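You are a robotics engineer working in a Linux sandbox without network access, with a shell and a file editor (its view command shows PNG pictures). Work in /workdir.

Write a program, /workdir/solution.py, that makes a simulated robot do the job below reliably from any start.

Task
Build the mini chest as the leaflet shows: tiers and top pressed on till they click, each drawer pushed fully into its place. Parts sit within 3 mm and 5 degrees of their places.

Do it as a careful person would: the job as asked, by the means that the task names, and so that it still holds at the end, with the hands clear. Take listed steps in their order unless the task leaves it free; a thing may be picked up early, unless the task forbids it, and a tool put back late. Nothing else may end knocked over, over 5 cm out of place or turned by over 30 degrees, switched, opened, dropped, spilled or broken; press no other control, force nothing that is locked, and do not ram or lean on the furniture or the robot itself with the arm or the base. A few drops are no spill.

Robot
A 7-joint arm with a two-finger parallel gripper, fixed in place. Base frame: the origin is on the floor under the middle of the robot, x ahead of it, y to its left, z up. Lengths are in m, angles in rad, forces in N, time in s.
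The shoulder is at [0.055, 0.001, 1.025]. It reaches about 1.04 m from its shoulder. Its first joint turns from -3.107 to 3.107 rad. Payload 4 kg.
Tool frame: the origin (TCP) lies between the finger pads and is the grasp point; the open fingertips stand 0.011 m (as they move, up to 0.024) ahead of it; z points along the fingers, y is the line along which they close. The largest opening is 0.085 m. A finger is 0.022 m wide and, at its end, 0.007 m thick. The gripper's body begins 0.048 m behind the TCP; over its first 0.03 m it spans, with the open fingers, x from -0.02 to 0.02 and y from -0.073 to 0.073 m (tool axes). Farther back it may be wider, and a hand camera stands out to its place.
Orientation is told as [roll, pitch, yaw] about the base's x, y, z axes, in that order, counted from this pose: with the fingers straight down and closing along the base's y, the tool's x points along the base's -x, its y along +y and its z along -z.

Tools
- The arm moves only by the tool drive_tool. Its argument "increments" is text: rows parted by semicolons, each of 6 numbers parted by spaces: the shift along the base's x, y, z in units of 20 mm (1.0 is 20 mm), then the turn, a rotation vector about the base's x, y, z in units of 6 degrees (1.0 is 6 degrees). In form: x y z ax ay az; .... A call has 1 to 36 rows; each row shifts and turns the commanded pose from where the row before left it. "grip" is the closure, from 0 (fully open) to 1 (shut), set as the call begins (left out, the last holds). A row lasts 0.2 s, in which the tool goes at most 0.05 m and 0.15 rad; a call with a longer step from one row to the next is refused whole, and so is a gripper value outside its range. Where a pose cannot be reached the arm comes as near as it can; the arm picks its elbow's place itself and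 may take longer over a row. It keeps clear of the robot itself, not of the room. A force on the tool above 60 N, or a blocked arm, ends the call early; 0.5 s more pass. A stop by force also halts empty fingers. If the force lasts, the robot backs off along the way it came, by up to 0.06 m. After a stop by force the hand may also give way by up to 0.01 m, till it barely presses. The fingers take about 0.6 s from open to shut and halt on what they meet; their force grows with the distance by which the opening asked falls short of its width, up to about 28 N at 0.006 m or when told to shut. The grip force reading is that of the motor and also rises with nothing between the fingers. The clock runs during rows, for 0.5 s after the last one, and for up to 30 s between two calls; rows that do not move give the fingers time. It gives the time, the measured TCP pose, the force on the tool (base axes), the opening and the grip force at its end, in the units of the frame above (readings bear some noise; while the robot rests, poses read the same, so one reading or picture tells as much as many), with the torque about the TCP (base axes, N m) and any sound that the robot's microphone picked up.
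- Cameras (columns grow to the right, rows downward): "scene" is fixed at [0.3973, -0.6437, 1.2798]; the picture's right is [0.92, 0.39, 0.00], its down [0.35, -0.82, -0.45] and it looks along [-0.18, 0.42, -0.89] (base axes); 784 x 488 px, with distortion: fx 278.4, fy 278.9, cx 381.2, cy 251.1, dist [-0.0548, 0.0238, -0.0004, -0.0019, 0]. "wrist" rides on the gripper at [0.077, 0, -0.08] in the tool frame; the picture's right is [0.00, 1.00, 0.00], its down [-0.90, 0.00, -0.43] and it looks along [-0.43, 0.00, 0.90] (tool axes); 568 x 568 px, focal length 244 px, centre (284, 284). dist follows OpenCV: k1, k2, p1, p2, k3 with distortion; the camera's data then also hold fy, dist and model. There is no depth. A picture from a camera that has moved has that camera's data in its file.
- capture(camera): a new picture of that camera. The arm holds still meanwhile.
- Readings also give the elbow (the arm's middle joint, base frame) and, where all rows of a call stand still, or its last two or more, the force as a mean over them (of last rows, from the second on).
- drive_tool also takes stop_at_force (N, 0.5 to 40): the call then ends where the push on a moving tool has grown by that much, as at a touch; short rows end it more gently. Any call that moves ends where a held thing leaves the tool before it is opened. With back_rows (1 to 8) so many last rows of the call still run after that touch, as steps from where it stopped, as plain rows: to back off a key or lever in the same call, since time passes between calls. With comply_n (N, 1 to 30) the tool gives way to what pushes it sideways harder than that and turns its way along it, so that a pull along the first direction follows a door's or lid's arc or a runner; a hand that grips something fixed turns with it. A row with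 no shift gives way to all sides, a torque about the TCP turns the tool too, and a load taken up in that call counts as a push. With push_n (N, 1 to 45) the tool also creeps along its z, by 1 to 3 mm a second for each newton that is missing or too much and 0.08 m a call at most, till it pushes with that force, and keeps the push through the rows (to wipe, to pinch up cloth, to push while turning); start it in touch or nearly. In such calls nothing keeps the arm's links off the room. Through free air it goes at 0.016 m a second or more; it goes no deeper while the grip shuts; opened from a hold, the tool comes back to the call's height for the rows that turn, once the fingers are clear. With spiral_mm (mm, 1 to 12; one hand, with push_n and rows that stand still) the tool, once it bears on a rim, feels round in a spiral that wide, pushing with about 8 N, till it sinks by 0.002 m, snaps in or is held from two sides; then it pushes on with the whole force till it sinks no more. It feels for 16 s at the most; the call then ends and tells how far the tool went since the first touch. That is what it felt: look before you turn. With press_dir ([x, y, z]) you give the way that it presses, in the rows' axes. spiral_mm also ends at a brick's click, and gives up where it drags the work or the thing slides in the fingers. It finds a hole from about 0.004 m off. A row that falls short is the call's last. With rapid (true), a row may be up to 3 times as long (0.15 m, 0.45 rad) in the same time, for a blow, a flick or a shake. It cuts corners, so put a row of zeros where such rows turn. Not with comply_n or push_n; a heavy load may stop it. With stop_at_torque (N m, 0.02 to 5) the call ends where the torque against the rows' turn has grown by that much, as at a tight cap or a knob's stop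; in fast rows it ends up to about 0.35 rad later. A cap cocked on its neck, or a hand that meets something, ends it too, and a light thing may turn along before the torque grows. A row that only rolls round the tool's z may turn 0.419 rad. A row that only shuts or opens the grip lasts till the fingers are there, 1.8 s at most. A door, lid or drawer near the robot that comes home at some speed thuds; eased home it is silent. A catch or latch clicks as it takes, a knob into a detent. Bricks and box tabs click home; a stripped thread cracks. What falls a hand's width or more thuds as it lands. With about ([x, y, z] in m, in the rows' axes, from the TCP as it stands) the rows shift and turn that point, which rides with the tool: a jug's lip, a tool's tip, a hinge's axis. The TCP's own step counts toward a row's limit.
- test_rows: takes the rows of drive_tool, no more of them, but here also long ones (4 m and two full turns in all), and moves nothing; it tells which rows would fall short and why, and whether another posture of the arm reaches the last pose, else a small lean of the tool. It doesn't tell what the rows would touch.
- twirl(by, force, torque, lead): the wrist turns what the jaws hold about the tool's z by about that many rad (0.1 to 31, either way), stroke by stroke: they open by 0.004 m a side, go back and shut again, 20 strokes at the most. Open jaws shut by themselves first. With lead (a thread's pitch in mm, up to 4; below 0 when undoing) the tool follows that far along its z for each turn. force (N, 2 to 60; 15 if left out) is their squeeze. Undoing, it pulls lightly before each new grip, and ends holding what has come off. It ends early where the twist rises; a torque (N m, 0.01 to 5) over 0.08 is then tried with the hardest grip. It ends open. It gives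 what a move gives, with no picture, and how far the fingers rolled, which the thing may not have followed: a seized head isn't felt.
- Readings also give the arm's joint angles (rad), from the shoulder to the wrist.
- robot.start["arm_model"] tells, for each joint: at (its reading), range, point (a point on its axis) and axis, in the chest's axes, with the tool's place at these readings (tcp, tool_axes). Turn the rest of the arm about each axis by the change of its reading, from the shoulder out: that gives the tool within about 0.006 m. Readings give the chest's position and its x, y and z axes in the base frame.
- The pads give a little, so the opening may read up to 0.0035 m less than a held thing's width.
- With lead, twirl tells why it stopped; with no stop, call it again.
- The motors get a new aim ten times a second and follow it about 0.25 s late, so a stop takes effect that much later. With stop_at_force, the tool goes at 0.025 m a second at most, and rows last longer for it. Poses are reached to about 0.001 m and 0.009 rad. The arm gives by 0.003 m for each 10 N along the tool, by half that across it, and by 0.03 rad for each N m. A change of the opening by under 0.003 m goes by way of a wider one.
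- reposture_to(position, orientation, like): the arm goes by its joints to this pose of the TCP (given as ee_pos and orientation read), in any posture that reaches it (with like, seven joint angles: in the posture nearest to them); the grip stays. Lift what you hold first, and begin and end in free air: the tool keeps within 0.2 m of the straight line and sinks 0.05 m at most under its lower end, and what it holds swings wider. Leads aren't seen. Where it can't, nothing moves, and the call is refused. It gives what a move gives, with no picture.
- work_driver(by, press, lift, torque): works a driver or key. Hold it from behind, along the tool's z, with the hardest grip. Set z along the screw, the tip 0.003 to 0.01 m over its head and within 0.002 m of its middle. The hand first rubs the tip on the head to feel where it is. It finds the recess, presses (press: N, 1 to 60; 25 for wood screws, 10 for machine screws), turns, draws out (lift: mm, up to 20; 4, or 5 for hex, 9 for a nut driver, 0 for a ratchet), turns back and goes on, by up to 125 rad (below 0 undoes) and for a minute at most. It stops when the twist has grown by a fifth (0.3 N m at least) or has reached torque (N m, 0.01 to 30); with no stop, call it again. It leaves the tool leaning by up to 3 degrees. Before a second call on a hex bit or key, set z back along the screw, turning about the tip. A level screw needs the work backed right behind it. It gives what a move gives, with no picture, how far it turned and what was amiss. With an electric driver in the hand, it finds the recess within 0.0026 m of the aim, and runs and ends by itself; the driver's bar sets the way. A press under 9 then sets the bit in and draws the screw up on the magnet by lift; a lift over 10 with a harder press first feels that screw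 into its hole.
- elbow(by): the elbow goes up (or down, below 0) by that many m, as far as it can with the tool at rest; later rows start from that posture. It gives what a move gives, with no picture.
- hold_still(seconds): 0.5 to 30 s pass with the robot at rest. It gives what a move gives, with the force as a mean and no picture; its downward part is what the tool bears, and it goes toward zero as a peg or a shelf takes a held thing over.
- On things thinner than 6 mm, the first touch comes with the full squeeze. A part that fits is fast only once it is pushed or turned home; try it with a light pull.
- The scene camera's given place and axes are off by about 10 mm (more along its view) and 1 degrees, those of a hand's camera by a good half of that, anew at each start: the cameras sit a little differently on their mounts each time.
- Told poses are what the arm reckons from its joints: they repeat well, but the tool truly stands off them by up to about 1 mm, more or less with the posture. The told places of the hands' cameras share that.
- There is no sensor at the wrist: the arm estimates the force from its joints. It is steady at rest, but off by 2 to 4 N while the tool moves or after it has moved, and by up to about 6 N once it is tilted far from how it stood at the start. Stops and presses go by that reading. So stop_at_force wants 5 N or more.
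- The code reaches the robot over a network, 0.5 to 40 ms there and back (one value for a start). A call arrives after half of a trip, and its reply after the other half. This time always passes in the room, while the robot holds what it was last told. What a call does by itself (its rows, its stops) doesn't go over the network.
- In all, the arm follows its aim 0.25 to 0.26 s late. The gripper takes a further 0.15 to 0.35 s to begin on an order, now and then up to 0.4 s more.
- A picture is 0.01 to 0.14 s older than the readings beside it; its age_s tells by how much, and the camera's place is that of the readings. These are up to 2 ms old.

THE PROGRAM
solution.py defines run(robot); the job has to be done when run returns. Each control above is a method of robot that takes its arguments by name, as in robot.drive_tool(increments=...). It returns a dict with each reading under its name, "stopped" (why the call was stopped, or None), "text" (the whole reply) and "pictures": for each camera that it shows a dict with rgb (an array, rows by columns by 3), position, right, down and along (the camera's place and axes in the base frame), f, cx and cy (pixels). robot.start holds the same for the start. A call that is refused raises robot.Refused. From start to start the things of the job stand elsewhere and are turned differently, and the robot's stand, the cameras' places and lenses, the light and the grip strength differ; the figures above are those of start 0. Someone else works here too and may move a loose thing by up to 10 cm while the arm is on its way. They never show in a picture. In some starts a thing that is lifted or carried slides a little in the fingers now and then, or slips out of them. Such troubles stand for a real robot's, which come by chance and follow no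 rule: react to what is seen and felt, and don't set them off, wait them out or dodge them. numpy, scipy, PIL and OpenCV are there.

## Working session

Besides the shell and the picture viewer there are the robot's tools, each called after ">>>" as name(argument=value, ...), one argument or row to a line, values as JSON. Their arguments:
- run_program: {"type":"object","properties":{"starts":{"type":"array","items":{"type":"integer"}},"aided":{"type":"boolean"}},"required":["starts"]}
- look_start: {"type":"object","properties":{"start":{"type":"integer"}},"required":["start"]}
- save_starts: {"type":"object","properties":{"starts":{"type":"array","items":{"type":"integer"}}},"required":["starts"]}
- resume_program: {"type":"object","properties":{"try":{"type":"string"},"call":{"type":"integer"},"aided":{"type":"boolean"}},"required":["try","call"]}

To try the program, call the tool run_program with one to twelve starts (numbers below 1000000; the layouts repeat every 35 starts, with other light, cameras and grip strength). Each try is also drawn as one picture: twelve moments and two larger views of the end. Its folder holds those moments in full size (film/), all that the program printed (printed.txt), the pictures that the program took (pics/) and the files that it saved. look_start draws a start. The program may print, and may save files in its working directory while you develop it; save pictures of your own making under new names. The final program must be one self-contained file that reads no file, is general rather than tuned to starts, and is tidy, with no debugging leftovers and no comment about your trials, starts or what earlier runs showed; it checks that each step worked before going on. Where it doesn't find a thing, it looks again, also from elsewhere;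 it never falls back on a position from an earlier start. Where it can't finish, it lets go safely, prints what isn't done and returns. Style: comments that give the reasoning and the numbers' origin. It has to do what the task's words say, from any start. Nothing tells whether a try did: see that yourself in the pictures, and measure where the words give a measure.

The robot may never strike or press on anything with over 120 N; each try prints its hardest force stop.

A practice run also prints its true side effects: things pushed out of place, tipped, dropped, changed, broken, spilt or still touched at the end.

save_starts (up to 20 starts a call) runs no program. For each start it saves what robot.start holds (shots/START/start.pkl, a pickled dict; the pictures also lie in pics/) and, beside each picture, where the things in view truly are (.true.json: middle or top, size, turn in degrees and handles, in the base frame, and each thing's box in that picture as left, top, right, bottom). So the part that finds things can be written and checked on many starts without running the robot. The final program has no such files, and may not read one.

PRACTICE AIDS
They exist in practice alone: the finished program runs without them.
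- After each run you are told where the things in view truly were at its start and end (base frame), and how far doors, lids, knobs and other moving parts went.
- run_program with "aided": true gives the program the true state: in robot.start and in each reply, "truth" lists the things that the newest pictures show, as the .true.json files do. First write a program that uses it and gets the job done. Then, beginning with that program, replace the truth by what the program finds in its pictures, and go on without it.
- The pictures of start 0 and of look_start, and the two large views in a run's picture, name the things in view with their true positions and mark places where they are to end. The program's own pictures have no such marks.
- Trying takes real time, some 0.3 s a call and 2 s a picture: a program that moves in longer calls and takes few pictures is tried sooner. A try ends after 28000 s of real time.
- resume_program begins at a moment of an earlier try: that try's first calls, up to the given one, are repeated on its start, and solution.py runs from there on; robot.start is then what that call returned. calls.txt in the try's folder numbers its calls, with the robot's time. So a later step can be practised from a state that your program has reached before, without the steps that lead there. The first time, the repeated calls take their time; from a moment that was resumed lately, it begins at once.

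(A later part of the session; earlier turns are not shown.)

```bash
cd /workdir; echo == 9; cut -c1-200 runs/026_start9/log.txt | awk '/STEP right drawer of row 2/{f=1} f' | grep -v "search$" | head -14; grep "meas yellow" runs/026_start9/log.txt | tail -2; grep CAL runs/026_start9/log.txt; echo == 11; cut -c1-220 runs/026_start11/log.txt | awk '/STEP left drawer of row 2/{f=1} f' | grep -v "search$" | head -48
```

```text
== 9
 419.4 STEP right drawer of row 2 cpu 30 wall 547
 419.4 PRINT right drawer of row 2: no grip reaches the yellow drawer
 419.4   test True 0.5s
 427.1   move 31 {'opening': 0.085, 'rest': 2} at [267.3 -51.3 220.5] err [-0.4  0.3  0.5] F [-1.6  0.8  0.2] gap 0.0853 q [ 0.3 -0.3  1.7  0.7]   5.1s
 427.1 view 40
 427.1     meas white drawer q 0.81 vis 0.56 fill 0.97 (394.3 -203.1 -1.9 | 5.7 3.7 59.7) 
 427.1     meas orange drawer q 0.79 vis 1.00 fill 1.00 (393.3 -69.6 -2.8 | 4.2 7.8 28.4) 
 427.1 PRINT right drawer of row 2: no grip reaches the yellow drawer
 427.1   test True 0.8s
 429.9   move 5 {'opening': 0.085, 'rest': 2} at [267.2 -51.2 220. ] err [-0.3  0.3  0. ] F [ 0.4 -0.3  0.5] gap 0.0853 q [ 0.4 -0.3  1.7  0.7]   1.6s
 429.9 view 41
 429.9     meas white drawer q 0.78 vis 0.56 fill 0.97 (394.7 -203.0 -2.4 | 5.8 3.6 59.9) 
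 429.9     meas orange drawer q 0.80 vis 1.00 fill 1.00 (393.6 -69.3 -2.6 | 4.3 7.8 28.4) 
 429.9 PRINT right drawer of row 2: no grip reaches the yellow drawer
 460.4     meas yellow drawer q 0.44 vis 0.76 fill 0.93 (337.5 111.7 4.6 | 6.2 -9.5 -65.7) search
 460.4     meas yellow drawer q 0.05 vis 0.89 fill 0.56 (346.5 81.9 0.0 | 0.0 -0.0 -178.1) search
  23.8 CAL (421.0 -512.8 728.2 | 0.0 0.0 -135.0) (5.8 2.9 16.4 | -0.3 -0.6 -0.4)
== 11
 327.9 STEP left drawer of row 2 cpu 24 wall 407
 329.7   move 1 {'rest': 0} at [  -1.4 -100.4  349.4] err [ 0.1 -0.3 -0.6] F [ 0.4 -1.  -1.3] gap 0.0851 q [-1.7 -2.7 -1.  -0.3]   1.4s
 330.8   move 1 {} at [-10.3 -79.  349.9] err [ 0.  -0.1 -0.1] F [ 1.5 -0.7 -0.3] gap 0.0851 q [-1.8 -2.6 -0.8 -0.3]   0.9s
 338.9 REPOSTURE True [-0.3, -0.065, -0.152, 1.953, -0.031, 0.73, 0.035] None 0
 338.9   test True 0.3s
 338.9   test True 0.2s
 338.9 TAKE orange drawer (-297.1 -73.2 1.4 | -0.1 0.2 -115.3) grip w 54 lean 10.0 final True
 343.7   move 19 {'opening': 0.085, 'rest': 2} at [-321.9  -60.4   85.2] err [0.8 0.8 0. ] F [-0.3  1.1  0.8] gap 0.0851 q [-0.3  0.4  1.1  0.3]   2.9s
 343.7 view 28
 343.7     meas orange drawer q 0.86 vis 1.00 fill 0.99 (-296.2 -73.4 0.8 | -0.1 -0.0 -115.2) 
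 345.2   move 1 {'opening': 0.067, 'rest': 3} at [-328.9  -57.7   74.8] err [-0.   0.3  1. ] F [-0.6 -0.4 -0.7] gap 0.0671 q [-0.3  0.4  1.1  0.3]   1.1s
 347.7   move 1 {'stop_at_force': 9} at [-322.2  -61.    29.5] err [-0.4  0.3 -0. ] F [ 0.4  1.  -1.8] gap 0.0671 q [-0.3  0.4  1.   0.3]   2.5s
 349.4   move 1 {'opening': 0, 'rest': 3} at [-322.2  -61.    29.7] err [-0.2  0.2  0.2] F [ 0.3 -0.3 -2.2] gap 0.0539 q [-0.3  0.4  1.   0.3]   2.2s
 349.4   test True 0.3s
 359.7   move 37 {'opening': None, 'rest': 2} at [ -29.2 -132.5  107.3] err [-0.2 -0.6 -0. ] F [ 0.7 -0.8 -0.9] gap 0.0543 q [ 0.6 -0.7  0.4 -2.3]   16.0s
 361.2   move 1 {'stop_at_force': 9} at [ -29.1 -133.2   86.7] err [-0.1 -1.3 -0.6] F [-0.4 -1.  -1.3] gap 0.0543 q [ 0.5 -0.8  0.4 -2.2]   1.5s
 361.2 view 29
 361.2     held q 0.86 vis 0.87 (-0.1 -11.6 -28.3 | -28.7 -0.5 1.1) in chest (-31.1 -115.8 29.3 | -28.7 -0.1 1.4)
 361.2     chest q 0.67 vis 0.30 (-0.2 -0.2 0.7 | -0.1 -0.2 0.3)
 364.0   move 1 {'step': 0.01} at [ -29.6 -136.3   95.3] err [ 0.2  2.5 -5.4] F [ 1.7 -0.5 -2.4] gap 0.0543 q [-0.5 -0.5 -0.3 -2.5]   3.0s
 364.8   move 1 {'step': 0.01} at [ -29.2 -136.4   95.7] err [ 0.6 -0.6 -5. ] F [ 0.4 -1.1 -0.7] gap 0.0543 q [-0.7 -0.7 -0.4 -2.3]   1.9s
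 365.7   move 1 {'step': 0.01} at [ -29.  -136.    96.7] err [ 0.8 -3.2 -4. ] F [-0.6  0.6 -1.9] gap 0.0543 q [-0.8 -0.9 -0.5 -2.1]   1.1s
 367.9   move 1 {'stop_at_force': 6, 'step': 0.002} at [ -27.9 -125.4  100.4] err [ 2.  -1.6 -0.3] F [ 0.1 -1.7 -1.7] gap 0.0543 q [-1.5 -1.2 -1.1 -1.7]   2.6s
 367.9 view 30
 367.9     held q 0.86 vis 0.87 (-0.1 -11.4 -28.4 | -28.7 -0.6 1.3) in chest (-28.7 -90.0 51.5 | -9.0 -0.0 0.8)
 367.9     chest q 0.74 vis 0.38 (-0.3 -1.0 1.5 | -0.6 0.1 0.7)
 368.9   move 1 {'step': 0.01} at [ -27.9 -127.9  100. ] err [-0.1 11.8 -0.4] F [ 1.4 -0.7 -1.3] gap 0.0543 q [-1.5 -1.2 -1.1 -1.7]   1.0s
 368.9 view 31
 368.9     held q 0.86 vis 0.87 (-0.1 -11.4 -28.4 | -28.7 -0.5 1.2) in chest (-28.7 -92.5 51.1 | -9.0 0.0 0.8)
 368.9     chest q 0.76 vis 0.36 (0.3 0.2 1.8 | -0.1 -0.2 0.5)
 369.8   move 1 {'step': 0.01} at [ -27.5 -126.7  100.6] err [ 1.3 12.  -1.4] F [ 0.6 -0.7 -1.5] gap 0.0543 q [-1.5 -1.2 -1.1 -1.7]   1.1s
 370.5   move 1 {'step': 0.01} at [ -27.  -126.3  101.5] err [ 1.8  9.4 -0.4] F [ 0.4 -1.  -3.2] gap 0.0543 q [-1.5 -1.2 -1.1 -1.7]   1.0s
 371.2   move 1 {'step': 0.01} at [ -27.5 -125.5  101.5] err [ 1.3  7.2 -0.4] F [ 1.1 -1.4 -1.2] gap 0.0543 q [-1.5 -1.2 -1.1 -1.7]   0.8s
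 371.9   move 1 {'stop_at_force': 6, 'step': 0.002} at [ -27.2 -124.3  101.3] err [ 1.7 -0.6 -0.6] F [-0.2 -1.1 -1.1] gap 0.0543 q [-1.5 -1.2 -1.1 -1.7]   1.1s
 371.9 view 32
 371.9     held q 0.87 vis 0.87 (-0.1 -11.4 -28.4 | -28.7 -0.5 1.2) in chest (-29.2 -88.9 51.5 | -8.6 0.3 0.6)
 371.9     chest q 0.70 vis 0.39 (-0.4 0.3 2.1 | 0.2 0.1 0.6)
 373.3   move 1 {'step': 0.01} at [ -26.2 -139.7  101.2] err [ 0.9 -0.  -0.1] F [ 0.5 -0.5 -1.2] gap 0.0543 q [-1.5 -1.3 -1.1 -1.6]   1.8s
 373.3 view 33
 373.3     held q 0.85 vis 0.87 (-0.1 -11.5 -28.4 | -28.7 -0.5 1.2) in chest (-28.0 -107.8 49.0 | -12.7 0.1 0.5)
 373.3     chest q 0.77 vis 0.33 (0.1 -0.1 1.7 | -0.1 -0.1 0.6)
 374.2   move 1 {'step': 0.01} at [ -26.6 -139.1  101.9] err [ 1.3 -0.1  0. ] F [-0.2  0.3 -0.6] gap 0.0543 q [-1.5 -1.3 -1.1 -1.6]   1.2s
 374.9   move 1 {'step': 0.01} at [ -26.1 -137.9  101.9] err [ 1.8 -1.9  0. ] F [-0.1 -0.2 -0.6] gap 0.0543 q [-1.5 -1.3 -1.1 -1.7]   0.8s
 375.6   move 1 {'step': 0.01} at [ -25.8 -136.6  102.1] err [ 2.2 -3.6  0.2] F [ 0.8 -0.  -1.5] gap 0.0543 q [-1.5 -1.3 -1.1 -1.7]   0.8s
 377.7   move 1 {'stop_at_force': 6, 'step': 0.002} at [ -25.9 -125.6  105.2] err [ 2.2 -1.6  3.3] F [-1.  -2.  -2.7] gap 0.0543 q [-1.5 -1.2 -1.1 -1.7]   2.7s
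 377.7 view 34
 377.7     held q 0.84 vis 0.87 (-0.1 -11.4 -28.5 | -28.7 -0.5 1.2) in chest (-28.0 -89.4 55.7 | -8.1 0.3 0.6)
 377.7     chest q 0.75 vis 0.38 (-0.2 0.4 2.4 | 0.2 -0.1 1.0)
```

```bash
cd /workdir; echo == 17; cut -c1-200 runs/026_start17/log.txt | awk '/STEP top/{f=1} f' | head -16; echo == 19;  cut -c1-160 runs/026_start19/log.txt | head -16; echo == 18; cut -c1-200 runs/026_start18/log.txt | awk '/STEP right drawer of row 2/{f=1} f' | grep -v "search$" | head -30
```

```text
== 17
 132.0 STEP top cpu 18 wall 195
 132.0   test True 0.3s
 132.0   test True 0.2s
 132.0 TAKE white top (-160.0 14.6 0.6 | -0.2 0.1 -89.9) grip w 5 lean 0.0 final True
 136.4   move 16 {'opening': 0.085, 'rest': 2} at [-157.8   15.1   87. ] err [ 0.   0.5 -0. ] F [0.8 0.1 2.9] gap 0.0851 q [-0.1  0.1  1.   1.4]   3.6s
 136.4 view 12
 136.4     meas white top q 0.96 vis 0.99 fill 1.00 (-159.1 14.9 0.4 | 0.1 -0.0 -89.9) 
 137.8   move 1 {'opening': 0.018, 'rest': 3} at [-157.9   14.4   76.9] err [-0.6 -0.5  0.1] F [-1.3 -0.3  2.9] gap 0.018 q [-0.1  0.1  1.   1.4]   1.4s
 140.3   move 1 {'stop_at_force': 9} at [-157.    15.1   31.9] err [0.2 0.1 0.1] F [-0.6  0.8  1.7] gap 0.018 q [-0.1  0.1  0.9  1.4]   2.9s
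 142.1   move 1 {'opening': 0, 'rest': 3} at [-157.1   15.    31.8] err [ 0.  -0.  -0.1] F [-1.3 -0.4  1.5] gap 0.0048 q [-0.1  0.1  0.9  1.4]   2.4s
 142.1   test True 0.7s
 152.8   move 40 {'opening': None, 'rest': 2} at [  0.7   1.9 187.6] err [0.3 0.6 4.7] F [-0.6  1.1  2.1] gap 0.0 q [ 1.1 -0.8  1.4 -2.4]  stopped in row 12: the held thing left the tool; the commande
 152.8 PRINT top: the white top slipped out of the fingers
 154.3   move 1 {'rest': 0} at [  0.9   2.1 350.6] err [0.1 0.3 0.6] F [0.6 1.1 0. ] gap 0.0 q [ 1.1 -0.7  1.8 -2.6]   1.6s
 156.8   move 1 {} at [ -27.  -149.2  349.5] err [ 0.2  0.2 -0.5] F [-2.  -0.7  2.5] gap 0.0 q [ 2.1 -0.5  0.8 -2.4]   2.3s
 164.4 REPOSTURE True [-0.904, -0.068, 0.072, 1.96, -0.002, 0.723, 0.012] None 0
== 19
   0.0 STEP finding the plinth cpu 1 wall 1
   0.0   test False 0.9s
   0.0   test False 0.6s
   0.0   test False 0.4s
   0.0   test False 0.7s
   0.0   test True 0.2s
   6.2   move 23 {'opening': 0.085, 'rest': 2} at [ 519.   166.5 1050. ] err [-0.3 -0.3  0. ] F [-0.4 -0.6 -1. ] gap 0.0853 q [ 2.2  0.4  1.5 -0.3]   4.3s
   6.2 view 0
   6.2   test False 1.4s
   6.2 PRINT finding the plinth: the arm finds no way there
   6.2   test False 0.5s
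   6.2   test False 0.4s
   6.2   test False 0.3s
   6.2   test False 0.6s
   6.2   test True 0.1s
   9.6   move 2 {'opening': 0.085, 'rest': 2} at [ 519.   166.4 1050.2] err [-0.3 -0.4  0.2] F [ 0.2  0.1 -1.9] gap 0.0853 q [ 2.2  0.4  1.5 -0.3]   1.0s
== 18
 337.1 STEP right drawer of row 2 cpu 27 wall 453
 337.1   test True 0.5s
 337.1   test True 0.2s
 337.1 TAKE yellow drawer (382.9 96.3 -0.8 | -4.8 10.5 -26.4) grip w 54 lean 25.0 final True
 342.1   move 16 {'opening': 0.085, 'rest': 2} at [372.6  61.8  86.4] err [0.2 0.1 0.3] F [ 0.6  0.8 -2.2] gap 0.0851 q [ 0.8 -1.1  1.1 -2.5]   3.1s
 342.1 view 33
 342.1     meas yellow drawer q 0.76 vis 1.00 fill 0.99 (383.7 96.0 0.0 | -5.6 10.2 -26.6) 
 342.1     meas orange drawer q 0.68 vis 0.48 fill 0.97 (348.1 -63.6 2.3 | 2.1 0.1 145.3) 
 342.1     meas orange drawer q 0.68 vis 0.48 fill 0.97 (348.0 -63.6 2.5 | 2.3 0.0 145.3) 
 343.8   move 1 {'opening': 0.067, 'rest': 3} at [373.7  45.2  74.8] err [0.6 0.  0.7] F [ 0.1 -0.1 -2.7] gap 0.0672 q [ 0.8 -1.1  1.1 -2.4]   1.3s
 346.3   move 1 {'stop_at_force': 9} at [372.9  62.6  31.9] err [-0.2  0.7 -0.5] F [ 0.1  0.2 -1.9] gap 0.0672 q [ 0.8 -1.2  1.1 -2.4]   2.1s
 348.0   move 1 {'opening': 0, 'rest': 3} at [373.3  62.2  32.7] err [ 0.3 -0.   0.6] F [0.5 0.4 0.1] gap 0.054 q [ 0.8 -1.2  1.1 -2.4]   2.3s
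 348.0   test True 0.3s
 353.3   move 20 {'opening': None, 'rest': 2} at [  30.2 -140.   108.9] err [ 0.  -0.7  0.2] F [-2.  -0.3 -2.8] gap 0.054 q [ 0.5 -1.5  0.4 -1.4]   9.4s
 354.9   move 1 {'stop_at_force': 9} at [  30.6 -139.5   88.6] err [ 0.4 -0.2 -0.1] F [-0.1 -0.4 -3. ] gap 0.054 q [ 0.5 -1.8  0.4 -1.1]   2.6s
 354.9 view 34
 354.9 PRINT right drawer of row 2: the yellow drawer does not show in the fingers as it should
 354.9 PUT yellow drawer (150.0 -104.0 0.0 | 0.0 0.0 0.0)
 354.9   test True 0.7s
 358.0   move 8 {'opening': None, 'rest': 2} at [ 151.3 -141.4   65.2] err [1.4 0.5 5.6] F [ 1.5 -3.2  5.8] gap 0.054 q [ 0.6 -1.7  0.6 -1. ]   4.9s
 358.0 view 35
 358.0     held q 0.80 vis 0.82 (3.6 -3.6 -21.1 | -19.0 -1.0 -3.7) in chest (155.0 -106.3 14.4 | -17.7 -1.2 -3.4)
 359.7   move 1 {} at [ 148.3 -154.    46. ] err [-1.3 -0.7 -5.3] F [ 1.3  0.1 -4.5] gap 0.054 q [ 0.6 -2.1  1.2 -0.3]   2.9s
 360.8   move 1 {'stop_at_force': 6} at [ 149.4 -152.6   37.4] err [-0.1  0.8  1.6] F [ 2.5 -0.2 -0.5] gap 0.054 q [ 0.6 -2.1  1.2 -0.3]   2.0s
 362.6   move 1 {'opening': 0.067, 'rest': 3} at [ 149.6 -153.5   35.8] err [ 0.1 -0.5 -0.8] F [ 1.9 -0.5 -2.3] gap 0.0675 q [ 0.6 -2.1  1.2 -0.3]   1.9s
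 363.7   move 1 {} at [ 151.  -185.    67.7] err [-0.4 -0.3 -0.5] F [ 2.  -0.7 -2.4] gap 0.0675 q [ 0.7 -2.   1.2 -0.3]   1.0s
 366.0   move 1 {'rest': 0} at [ 151.6 -184.3  350.5] err [0.6 0.6 0.5] F [-0.3 -0.8 -3.2] gap 0.0675 q [ 0.8 -0.9  0.8 -1.6]   1.7s
 368.2   move 1 {} at [ -15.  -143.4  350.5] err [-0.7  0.3  0.5] F [-0.1 -1.8 -3.2] gap 0.0675 q [ 0.2  0.   0.7 -2.2]   1.8s
 375.3 REPOSTURE True [-0.888, -0.065, 0.005, 1.957, -0.005, 0.726, 0.016] None 0
 375.3   test True 1.1s
```

```bash
cd /workdir; wc -l src/*.py; cat src/a_head.py src/b_vision.py
```

```text
  261 src/a_head.py
  335 src/b_vision.py
  160 src/c_arm.py
  217 src/d_bench.py
  562 src/e_job.py
 1535 total
"""Builds the mini chest: three tiers and the top on the plinth, then six drawers.

Every part is found by its colour and measured by fitting a model of its edges to
pictures of the hand camera, which is first calibrated on the plinth. A part is
measured again in the fingers just before it goes into its place, so neither a
crooked grip nor a slide on the way matters. Grips and paths are chosen by testing
a model of the hand against everything that has been seen.

Poses are 4 x 4 matrices. A part's frame has its origin in the middle of its
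underside, x to the right as seen from its front, y to its back and z up.
"""

import itertools
from collections import namedtuple
from functools import lru_cache

import cv2
import numpy as np
from scipy.optimize import least_squares
from scipy.spatial.transform import Rotation

MM = 0.001
DEG = np.pi / 180

# The leaflet, from the bottom up: each tier with its left and its right drawer.
LEAFLET = (("purple", "yellow", "white"),
           ("teal", "orange", "yellow"),
           ("pink", "white", "orange"))


class Trouble(Exception):
    """A step did not go as it should; the message says what was seen or felt."""


# ---------------------------------------------------------------------------
# Poses
# ---------------------------------------------------------------------------

def pose(rotation=np.eye(3), origin=(0, 0, 0)):
    T = np.eye(4)
    T[:3, :3], T[:3, 3] = rotation, origin
    return T


def shift(x=0.0, y=0.0, z=0.0):
    return pose(origin=(x, y, z))


def turn(axes, angles):
    return pose(Rotation.from_euler(axes, angles).as_matrix())


def inverse(T):
    return pose(T[:3, :3].T, -T[:3, :3].T @ T[:3, 3])


def apply(T, points):
    return points @ T[:3, :3].T + T[:3, 3]


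def nudge(six):
    """The pose for a shift and a rotation vector."""
    return pose(Rotation.from_rotvec(six[3:]).as_matrix(), six[:3])


def offset(A, B):
    """Shift and rotation vector that lead from A to B, in A's axes."""
    D = inverse(A) @ B
    return np.r_[D[:3, 3], Rotation.from_matrix(D[:3, :3]).as_rotvec()]


def raised(T, height):
    return shift(z=height) @ T


def wrap(angle):
    return (angle + np.pi) % (2 * np.pi) - np.pi


def spread(x, y, z, roll, pitch, yaw):
    """How far a pose may be off, given in mm and degrees."""
    return np.r_[np.array([x, y, z]) * MM, np.array([roll, pitch, yaw]) * DEG]


FINGERS_DOWN = pose(np.diag([-1.0, 1.0, -1.0]))
HALF_TURN = turn("z", np.pi)


def pointing(heading, lean=0.0):
    """Fingers down but leaning towards `heading`; the camera rides on the other side."""
    return turn("ZY", (heading, -lean)) @ FINGERS_DOWN


# ---------------------------------------------------------------------------
# The parts. Sizes are in mm, as measured in close pictures from several sides.
# ---------------------------------------------------------------------------

# A colour is a line in the plane (log R/G, log B/G): from washed out by glare to
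# deep in shade, as read from white-balanced pictures of each part.
TINTS = {"board": ((-0.14, 0.18), (-0.20, 0.26)), "wood": ((0.12, -0.25), (0.18, -0.35)),
         "white": ((-0.05, 0.02), (0.05, -0.10)), "yellow": ((0.07, -0.45), (0.25, -1.80)),
         "orange": ((0.28, -0.22), (0.78, -1.50)), "purple": ((0.06, 0.24), (0.33, 0.80)),
         "teal": ((-0.30, -0.02), (-1.60, -0.10)), "pink": ((0.16, 0.07), (0.85, 0.19))}
COLOURS = list(TINTS)

TABLE_HEIGHT = 0.73  # a table's usual height; it only aims the first look
PLINTH_HEIGHT, TIER_HEIGHT, PEG_HEIGHT = 14 * MM, 40 * MM, 6 * MM
HALF_DEPTH = 45 * MM       # from the middle of the chest to its face
BAY_X = 30.25 * MM         # middle of a bay, which is 55.5 mm wide for a drawer of 54
BAY_FLOOR = 3 * MM         # a bay is 32 mm high for a drawer of 30
DRAWER_HALF = 42.5 * MM    # half a drawer's length without its knob
DRAWER_HOME = -1.5 * MM    # y of a drawer that touches the back wall
KNOB = np.array([0, -53.5, 18]) * MM  # middle of the knob's face


def boxes(*rows):
    """Rows of (x0, x1, y0, y1, z0, z1) in mm, as an array [box, low or high, axis]."""
    return np.array(rows, float).reshape(-1, 3, 2).transpose(0, 2, 1) * MM


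def corners(box):
    return np.array(list(itertools.product(*box.T)))


def box_edges(solid, step=4 * MM):
    """Points on the outer edges of a union of boxes, and the edges' directions."""
    points, along = [], []
    for box, axis in itertools.product(solid, range(3)):
        length = box[1, axis] - box[0, axis]
        count = max(1, int(length / step))
        run = np.outer((np.arange(count) + 0.5) / count * length, np.eye(3)[axis])
        for corner in corners(box):
            if corner[axis] == box[0, axis]:
                points.append(corner + run)
                along += [axis] * count
    points, along = np.concatenate(points), np.array(along)
    # On an outer edge just one of the four quarters around it is filled.
    first, second = np.eye(3)[(along + 1) % 3], np.eye(3)[(along + 2) % 3]
    filled = 0
    for a, b in itertools.product((-1e-4, 1e-4), repeat=2):
        probe = (points + a * first + b * second)[:, None]
        filled += ((probe > solid[:, 0]) & (probe < solid[:, 1])).all(2).any(1)
    keep = np.nonzero(filled == 1)[0]
    keep = keep[np.unique(np.round(points[keep] / 2e-3), axis=0, return_index=True)[1]]
    return points[keep], np.eye(3)[along[keep]]


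class Shape:
    """Coloured boxes, and points on the edges that pictures show of them."""

    def __init__(self, solid, tints, points, along):
        self.solid, self.tints, self.points, self.along = solid, tints, points, along
        self.bounds = np.array([solid[:, 0].min(0), solid[:, 1].max(0)])

    @classmethod
    def of(cls, colour, walls, extras=(), rings=()):
        """`extras` only hide things; `rings` are round edges (y, z, radius) about y."""
        points, along = box_edges(boxes(*walls))
        angles = np.arange(0, 360, 15) * DEG
        cos, sin = np.cos(angles), np.sin(angles)
        for y, z, radius in rings:
            ring = np.c_[radius * cos, np.full_like(cos, y), z + radius * sin] * MM
            points, along = np.r_[points, ring], np.r_[along, np.c_[-sin, 0 * cos, cos]]
        solid = boxes(*walls, *extras)
        return cls(solid, np.full(len(solid), COLOURS.index(colour)), points, along)

    def joined(self, other, origin=np.zeros(3)):
        return Shape(np.r_[self.solid, other.solid + origin], np.r_[self.tints, other.tints],
                     np.r_[self.points, other.points + origin], np.r_[self.along, other.along])


def pegs(z):
    return [(x - 2.5, x + 2.5, y - 2.5, y + 2.5, z, z + 6) for x in (-63, 63) for y in (-34, 34)]


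def frame(height, floor):
    """What a tier and the top share: two sides, the divider, the back and the floor."""
    return [(-68, -58, -45, 45, 0, height), (58, 68, -45, 45, 0, height),
            (-2.5, 2.5, -45, 45, 0, height), (-68, 68, 41, 45, 0, height),
            (-68, 68, -45, 45, 0, floor)]


@lru_cache
def shape_of(kind, colour):
    if kind == "tier":
        return Shape.of(colour, frame(40, 3) + [(-68, 68, -45, -37, 35, 40)], pegs(40))
    if kind == "top":
        return Shape.of(colour, frame(18, 4) + [(-68, 68, -45, -41, 0, 18)])
    walls = [(-27, -24, -42.5, 42.5, 0, 30), (24, 27, -42.5, 42.5, 0, 30),
             (-27, 27, -42.5, -39.5, 0, 30), (-27, 27, 39.5, 42.5, 0, 30),
             (-27, 27, -42.5, 42.5, 0, 3)]
    knob = [(-a, a, -53.4, -48.5, 18 - b, 18 + b) for a, b in ((6, 2), (4.5, 4.5), (2, 6))]
    return Shape.of(colour, walls, knob + [(-3, 3, -48.5, -42.5, 15, 21)],
                    rings=((-52.7, 18, 6.4), (-48.5, 18, 6.4)))


PLINTH = Shape.of("white", [(-68, 68, -45, 45, 0, 14)], pegs(14))
# Four wooden rails hold the plinth on the board, with half a millimetre of play.
JIG = Shape.of("wood", [(-54, 54, -52, -45.5, 0, 9), (-54, 54, 45.5, 52, 0, 9),
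                        (-75, -68.5, -30, 30, 0, 9), (68.5, 75, -30, 30, 0, 9)])


class Part:
    """A part of the kit. `pose` is where it was last seen, `sure` whether that still holds."""

    def __init__(self, kind, colour):
        self.kind, self.colour = kind, colour
        self.shape = shape_of(kind, colour)
        self.pose, self.sure = None, False
        self.seen_in, self.sharpness = None, 0.0  # the view that gave the pose, and how near and whole

    def __str__(self):
        return f"{self.colour} {self.kind}"


# ---------------------------------------------------------------------------
# The hand, in tool axes, from the robot's data and side views of it
# ---------------------------------------------------------------------------

MAX_GAP = 85 * MM


def tip_ahead(gap):
    """The fingertips swing on links of 57 mm: 24 mm ahead of the TCP shut, 11 mm open."""
    return 24 * MM - 57 * MM * (1 - np.sqrt(1 - ((gap / 2 - 5 * MM) / (57 * MM)) ** 2))


def finger_boxes(gap):
    """Tip, pad, knuckle and links of the finger on the +y side."""
    h, t = gap / 2 / MM, tip_ahead(gap) / MM
    return boxes((-11, 11, h, h + 8, t - 8, t), (-11, 11, h, h + 13, t - 37, t - 8),
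                 (-20, 20, h, h + 29, t - 52, t - 37), (-20, 20, h - 8, max(50, h + 31), -50, t - 52))


HAND_BODY = boxes((-20, 20, -73, 73, -100, -48),    # the gripper's flat body
                  (-38, 38, -25, 25, -260, -98),    # its round base and the wrist,
                  (-25, 25, -38, 38, -260, -98),    # as two crossed boxes
                  (35, 100, -18, 18, -118, -78),    # the camera on its stalk
                  (30, 72, -47, 47, -170, -134),    # the wrist's sensor bar
                  (-58, -30, -22, 22, -120, -80))   # the box opposite the camera


def skin(solid, step):
    """Points all over the faces of some boxes."""
    points = []
    for low, high in solid:
        axes = [np.linspace(a, b, int(np.ceil((b - a) / step)) + 1) for a, b in zip(low, high)]
        grid = np.stack(np.meshgrid(*axes), -1).reshape(-1, 3)
        points.append(grid[((grid == low) | (grid == high)).any(1)])
    return np.concatenate(points)


BODY_SKIN = skin(HAND_BODY, 13 * MM)


@lru_cache
def hand_skin(gap):
    finger = skin(finger_boxes(gap), 6 * MM)
    return np.r_[finger, finger * (1, -1, 1), BODY_SKIN]


# ---------------------------------------------------------------------------
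# Seeing
# ---------------------------------------------------------------------------

def camera_pose(picture):
    axes = np.array([picture["right"], picture["down"], picture["along"]]).T
    return pose(Rotation.from_matrix(axes).as_matrix(), picture["position"])


def tints_of(rgb):
    """For each pixel (log R/G, log B/G), and the log of its brightest channel."""
    logs = np.log(cv2.GaussianBlur(rgb.astype(np.float32), (0, 0), 0.9) + 4)
    return logs[..., [0, 2]] - logs[..., [1]], logs.max(2)


def white_balance(rgb):
    """How far light and camera shift all tints: the shift that finds most of both board and wood."""
    tint, brightness = tints_of(rgb)
    sample = tint[brightness > np.log(55)]
    bins = np.arange(-0.25, 0.251, 0.01)
    board, wood = (cv2.GaussianBlur(np.histogram2d(*(sample - np.mean(TINTS[colour], 0)).T, bins)[0], (0, 0), 2)
                   for colour in ("board", "wood"))
    return bins[np.array(np.unravel_index((board * np.sqrt(wood)).argmax(), board.shape))] + 0.005


def colour_shares(rgb, balance):
    """For each pixel, how surely it has each of COLOURS."""
    tint, brightness = tints_of(rgb)
    # Highlights clip towards pure white under any light, so the balance fades out in them.
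    tint -= np.clip((np.log(260) - brightness[..., None]) / 0.25, 0, 1) * balance.astype(np.float32)
    shares = []
    for start, end in np.array(list(TINTS.values()), np.float32):
        line = end - start
        part = np.clip((tint - start) @ line / (line @ line), 0, 1)
        miss = tint - start - part[..., None] * line
        # Tints scatter by about 0.05, the deeper ones more: little light is left in a channel.
        width = 0.05 + 0.07 * part * np.linalg.norm(line)
        shares.append(np.exp(-0.5 * (miss[..., 0] ** 2 + miss[..., 1] ** 2) / width ** 2))
    shares = np.stack(shares, -1)
    return shares / (shares.sum(-1, keepdims=True) + 0.002)


class View:
    """A picture with its camera's pose; for the hand camera, also what the hand hides."""

    def __init__(self, picture, camera, tool=None, gap=None, balance=None):
        self.picture, self.tool, self.gap = picture, tool, gap
        self.balance = white_balance(picture["rgb"]) if balance is None else balance
        self.image = cv2.GaussianBlur(picture["rgb"].astype(np.float32), (0, 0), 0.6)
        self.shares = colour_shares(picture["rgb"], self.balance)
        self.focus = np.array([picture["f"], picture.get("fy", picture["f"])])
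        # The given centre counts from the picture's corner, not from the first pixel's middle.
        self.centre = np.array([picture["cx"], picture["cy"]]) - 0.5
        self.place(camera)

    def place(self, camera):
        self.camera = camera
        self.covered = np.zeros(self.image.shape[:2], np.uint8)
        if self.tool is None:
            return
        finger = finger_boxes(self.gap)
        links = np.r_[corners(finger[2]), corners(boxes((-20, 20, 4, 70, -76, -62))[0])]
        pieces = [corners(finger[0]), corners(finger[1]), links]
        pieces += [piece * (1, -1, 1) for piece in pieces]
        pieces.append(corners(boxes((-19, 19, -36, 36, -80, -55))[0]))
        for piece in pieces:
            hull = cv2.convexHull(self.pixels(apply(self.tool, piece)).round().astype(np.int32))
            cv2.fillConvexPoly(self.covered, hull, 1)
        self.covered = cv2.dilate(self.covered, np.ones((7, 7)))

    def pixels(self, points):
        """Lens distortion is left out: only the scene camera has it, and that only aims the hand."""
        local = apply(inverse(self.camera), points)
        return local[:, :2] / np.maximum(local[:, 2:], 5 * MM) * self.focus + self.centre

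    def shows(self, pixels):
        rows, columns = self.covered.shape
        inside = ((pixels > 3) & (pixels < (columns - 4, rows - 4))).all(1)
        u, v = pixels[inside].round().astype(int).T
        inside[inside] = self.covered[v, u] == 0
        return inside

    def share(self, pixels, tints):
        rows, columns = self.covered.shape
        u = np.clip(pixels[..., 0].round().astype(int), 0, columns - 1)
        v = np.clip(pixels[..., 1].round().astype(int), 0, rows - 1)
        return self.shares[v, u, tints]

    def allows(self, pixels, tints):
        """Like share, but more lenient: glare and blur make any colour look like wood or white."""
        pale = self.share(pixels, COLOURS.index("wood")) + self.share(pixels, COLOURS.index("white"))
        coloured = np.asarray(tints) > COLOURS.index("white")
        return self.share(pixels, tints) + 0.6 * coloured * pale

    def plan(self, colour, grid, height):
        """The colour's share at the points of a level grid (x, y) at this height."""
        flat = grid.reshape(-1, 2)
        pixels = self.pixels(np.c_[flat, np.full(len(flat), height)])
        return (self.share(pixels, COLOURS.index(colour)) * self.shows(pixels)).reshape(grid.shape[:2])


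def cast(solid, eye, rays):
    """Where each ray first meets a box: in ray lengths (or inf), the box, the face's axis."""
    rays = np.where(np.abs(rays) < 1e-9, 1e-9, rays)[:, None]
    low, high = (solid[:, 0] - eye) / rays, (solid[:, 1] - eye) / rays
    near = np.minimum(low, high)
    enter, leave = near.max(2), np.maximum(low, high).min(2)
    enter[(enter >= leave) | (leave < 0)] = np.inf
    rows, box = np.arange(len(rays)), enter.argmin(1)
    return enter[rows, box], box, near[rows, box].argmax(1)


class Edges:
    """A shape's edges as one view should show them, and the picture's edges near each.

    For every visible point of the shape, `found` holds the offsets in pixels, along
    `normals`, of the best few edges, and `merit` how well each agrees with the model.
    """

    def __init__(self, view, shape, T, others, reach):
        to_camera = inverse(view.camera) @ T
        eye = inverse(to_camera)[:3, 3]
        facing = cast(shape.solid, eye, shape.points - eye)[0] > 0.997
        points, along = shape.points[facing], shape.along[facing]
        world = apply(T, points)
        pixels = view.pixels(world)
        seen = view.shows(pixels)
        for solid, place in others:
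            back = inverse(place)
            there = apply(back, view.camera[:3, 3])
            seen &= cast(solid, there, apply(back, world) - there)[0] > 0.98
        self.visible = seen.sum() / max(len(seen), 1)
        self.points, self.pixels = points[seen], pixels[seen]
        tangents = view.pixels(apply(T, self.points + 1e-4 * along[seen])) - self.pixels
        tangents /= np.linalg.norm(tangents, axis=1, keepdims=True) + 1e-12
        self.normals = tangents[:, ::-1] * (-1, 1)

        # How far each edge moves along its normal for a small shift or turn of the shape.
        local = apply(to_camera, self.points)
        slope = self.normals * view.focus / local[:, 2:]
        slope = np.c_[slope, -(slope * local[:, :2]).sum(1) / local[:, 2]] @ to_camera[:3, :3]
        self.jacobian = np.c_[slope, np.cross(self.points, slope)]

        self.found, self.merit = np.zeros((2, len(self.points), 4))
        if len(self.points):
            sides = [self._side(view, shape, T, eye, to_camera, step) for step in (-1.2, 1.2)]
            self._search(view, tangents, sides, reach)

    def _side(self, view, shape, T, eye, to_camera, step):
        """What the model has beside each edge: its colour (-1 for nothing), and if it faces up."""
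        plane = (self.pixels + step * self.normals - view.centre) / view.focus
        rays = np.c_[plane, np.ones(len(plane))] @ to_camera[:3, :3]
        distance, box, axis = cast(shape.solid, eye, rays)
        hit = np.isfinite(distance)
        return np.where(hit, shape.tints[box], -1), hit & (np.abs(T[2, axis]) > 0.8)

    def _search(self, view, tangents, sides, reach):
        steps = np.arange(-reach - 1, reach + 1.01, 0.5)
        line = self.pixels[:, None] + steps[:, None] * self.normals[:, None]
        profile = sum(cv2.remap(view.image, (line + k * tangents[:, None]).astype(np.float32), None,
                                cv2.INTER_CUBIC, borderMode=cv2.BORDER_REPLICATE) for k in (-1.5, 0, 1.5)) / 3
        change = profile[:, 2:] - profile[:, :-2]
        size = np.linalg.norm(change, axis=2)
        before, here, after = size[:, :-2], size[:, 1:-1], size[:, 2:]
        place = steps[2:-2] + 0.25 * (before - after) / np.minimum(before - 2 * here + after, -1e-6)
        # Grain makes steps of about 2 grey levels; from 6 on an edge is real.
        merit = here ** 2 / (here ** 2 + 6 ** 2) * ((here > before) & (here >= after))
        (tint_a, up_a), (tint_b, up_b) = sides
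        own = np.maximum(tint_a, tint_b)
        for tint, step in ((tint_a, -1.5), (tint_b, 1.5)):
            beside = line[:, 2:-2] + step * self.normals[:, None]
            merit *= np.where(tint[:, None] < 0, 1 - 0.5 * view.share(beside, own[:, None]),
                              0.25 + 0.75 * view.allows(beside, tint[:, None]))
        # Light comes from above: within one colour, a rim is brighter than the wall beside it.
        expected = (up_b.astype(int) - up_a) * (tint_a == tint_b)
        merit *= np.where(change[:, 1:-1].sum(2) * expected[:, None] < 0, 0.4, 1)
        best = np.argsort(-merit, axis=1)[:, :4]
        self.merit = np.take_along_axis(merit, best, 1)
        self.found = np.where(self.merit > 0, np.take_along_axis(place, best, 1), 0)

    def nearest(self, width):
        """For each point the offset of the edge that suits it best, and that edge's weight."""
        weight = self.merit * np.exp(-0.5 * (self.found / width) ** 2)
        rows, best = np.arange(len(weight)), weight.argmax(1)
        return self.found[rows, best], weight[rows, best]


Fit = namedtuple("Fit", "pose quality visible")
# Quality is the edges' mean merit. A true fit has 0.65 to 0.9 (the dull plinth from 0.45),
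# a chance fit about 0.3, and one that lies half on the true thing up to 0.6.
GOOD_FIT, SURE_FIT = 0.42, 0.62


def rough_fit(edges, start, scatter):
    """The small motion that lays most edges on edges of the picture (cross-entropy search).

    Walls are a few pixels thick, so plain descent would catch on a neighbouring edge.
    """
    rng = np.random.default_rng(0)
    keep = rng.permutation(len(edges.points))[:220]
    jacobian, found, merit = edges.jacobian[keep], edges.found[keep], edges.merit[keep]
    bins = np.arange(-40, 40.1, 0.5)
    mean, covariance = np.zeros(6), np.diag(scatter ** 2)
    for _ in range(8):
        trials = rng.multivariate_normal(mean, covariance, 900, check_valid="ignore")
        moves = trials @ jacobian.T
        width = np.clip(0.4 * moves.std(0).mean(), 0.7, 3)
        table = (merit[..., None] * np.exp(-0.5 * ((bins - found[..., None]) / width) ** 2)).max(1)
        index = np.clip(((moves - bins[0]) * 2).round().astype(int), 0, len(bins) - 1)
        score = table[np.arange(len(keep)), index].mean(1) - 0.004 * (((start + trials) / scatter) ** 2).sum(1)
        elite = trials[np.argsort(-score)[:45]]
        mean, covariance = elite.mean(0), 1.5 * np.cov(elite.T)
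    return mean


def fit(view, shape, guess, scatter, others=(), rounds=2):
    """The shape's pose near `guess`, which may be off by about `scatter` (one sigma)."""
    T = guess
    for _ in range(rounds):
        edges = Edges(view, shape, T, others, 3)
        if len(edges.points) < 20:
            return Fit(guess, 0.0, 0.0)
        reach = np.clip(2 * np.linalg.norm(edges.jacobian * scatter, axis=1).mean(), 4, 36)
        T = T @ nudge(rough_fit(Edges(view, shape, T, others, int(reach)), offset(guess, T), scatter))
    for width in (1.5, 1.0, 0.7, 0.7):
        edges = Edges(view, shape, T, others, 3)
        if len(edges.points) < 20:
            return Fit(guess, 0.0, 0.0)
        found, weight = edges.nearest(width)
        # Neighbouring points err together, so each counts as good to a whole pixel only.
        weighted = edges.jacobian.T * weight
        T = T @ nudge(np.linalg.solve(weighted @ edges.jacobian + np.diag(scatter ** -2.0),
                                      weighted @ found - offset(guess, T) / scatter ** 2))
    return Fit(T, edges.nearest(1.0)[1].mean(), edges.visible)


def level_grid(middle, half, cell):
    steps = np.arange(-half, half, cell)
    return np.stack(np.meshgrid(steps, steps), -1) + middle[:2]


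def footprints(view, shape, colour, height, most):
    """Upright poses at this height where the colour fills the shape's outline, best first."""
    cell = 3 * MM
    grid = level_grid(view.camera[:3, 3], min(0.48, 1.6 * (view.camera[2, 3] - height)), cell)
    # A point is under the part only if both it and the point above it look like the part.
    tall = shape.points[:, 2].max()
    under = np.minimum(view.plan(colour, grid, height + 3 * MM), view.plan(colour, grid, height + tall - 3 * MM))
    under = under.astype(np.float32)
    if under.sum() * cell ** 2 < 0.001:
        return []
    half = shape.bounds[1, :2]
    around = level_grid(np.full(2, cell / 2), 32.5 * cell, cell)
    yaws, scores = np.arange(0, 180, 10) * DEG, []
    for yaw in yaws:
        beyond = (np.abs(around @ turn("z", yaw)[:2, :2]) - half).max(2)
        inside, ring = beyond < 0, (beyond > 2 * MM) & (beyond < 10 * MM)
        scores.append(cv2.filter2D(under, -1, (inside / inside.sum() - 0.7 * ring / ring.sum()).astype(np.float32)))
    score, which = np.max(scores, 0), np.argmax(scores, 0)
    poses = []
    while len(poses) < most and score.max() > 0.25:
        at = np.unravel_index(score.argmax(), score.shape)
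        poses.append(shift(*grid[at], height) @ turn("z", yaws[which[at]]))
        score[np.linalg.norm(grid - grid[at], axis=2) < 1.3 * half.min()] = 0
    return poses


def filling(view, shape, T, others):
    """How much of what the shape covers at this pose has its colour."""
    around = view.pixels(apply(T, corners(shape.bounds)))
    low, high = np.clip([around.min(0), around.max(0)], 0, view.covered.shape[::-1])
    pixels = np.stack(np.meshgrid(*np.linspace(low, high, 40).T), -1).reshape(-1, 2)
    pixels = pixels[view.shows(pixels)]
    rays = np.c_[(pixels - view.centre) / view.focus, np.ones(len(pixels))]

    def depth(solid, place):
        back = inverse(place) @ view.camera
        return cast(solid, back[:3, 3], rays @ back[:3, :3].T)[0]

    covers = depth(shape.solid, T) < np.min([np.full(len(rays), np.inf), *[depth(*other) for other in others]], 0)
    return view.allows(pixels[covers], shape.tints[0]).sum() / max(covers.sum(), 1)


def right_way_round(view, shape, found, others):
    """The fit or its half turn: a tier tells its front by its rail, a drawer by its knob."""
    def support(T):
        # An edge that is not there still finds a merit of about 0.35 by chance.
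        return (Edges(view, shape, T, others, 3).nearest(1.0)[1] - 0.35).sum() / len(shape.points)

    turned = fit(view, shape, found.pose @ HALF_TURN, spread(2, 2, 1, 0.5, 0.5, 1), others, rounds=1)
    # A knob that shows is worth 0.01 or more; with less, the view cannot tell.
    return turned if support(turned.pose) > support(found.pose) + 0.005 else found


def plinth_in(view, guesses):
    """The best fit of the plinth in its jig. Its front is the long side towards the robot."""
    fits = [fit(view, PLINTH.joined(JIG), guess, spread(7, 7, 10, 1.2, 1.2, 4)) for guess in guesses]
    best = max(fits, key=lambda found: found.quality * found.visible, default=Fit(np.eye(4), 0.0, 0.0))
    return best if best.pose[:2, 1] @ best.pose[:2, 3] > 0 else best._replace(pose=best.pose @ HALF_TURN)


def calibrate(views, poses, mount, plinth):
    """The camera's mount and the plinth's pose that explain all views of it together.

    `poses` are the plinth's poses as fitted in each view alone. Also gives the median
    miss in pixels.
    """
    for width in (1.0, 1.0, 0.7):
        marks = []
        for view, seen_at in zip(views, poses):
            edges = Edges(view, PLINTH, seen_at, [(JIG.solid, seen_at)], 3)
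            found, weight = edges.nearest(width)
            marks.append((view, edges.points, edges.pixels + found[:, None] * edges.normals,
                          edges.normals, np.sqrt(weight)))

        def misses(x):
            result = []
            for view, points, pixels, normals, weight in marks:
                local = apply(inverse(view.tool @ mount @ nudge(x[:6])) @ plinth @ nudge(x[6:]), points)
                model = local[:, :2] / local[:, 2:] * view.focus + view.centre
                result.append(((model - pixels) * normals).sum(1) * weight)
            return np.concatenate(result)

        # The board is level, which leaves the plinth its place and its heading.
        def level(x):
            return np.r_[x[:9], 0, 0, x[9]]

        result = least_squares(lambda x: misses(level(x)), np.zeros(10), loss="soft_l1", f_scale=0.3, x_scale=1e-3)
        mount, plinth = mount @ nudge(result.x[:6]), plinth @ nudge(level(result.x)[6:])
        for view in views:
            view.place(view.tool @ mount)
        poses = [plinth] * len(views)
    return mount, plinth, np.median(np.abs(result.fun))
```

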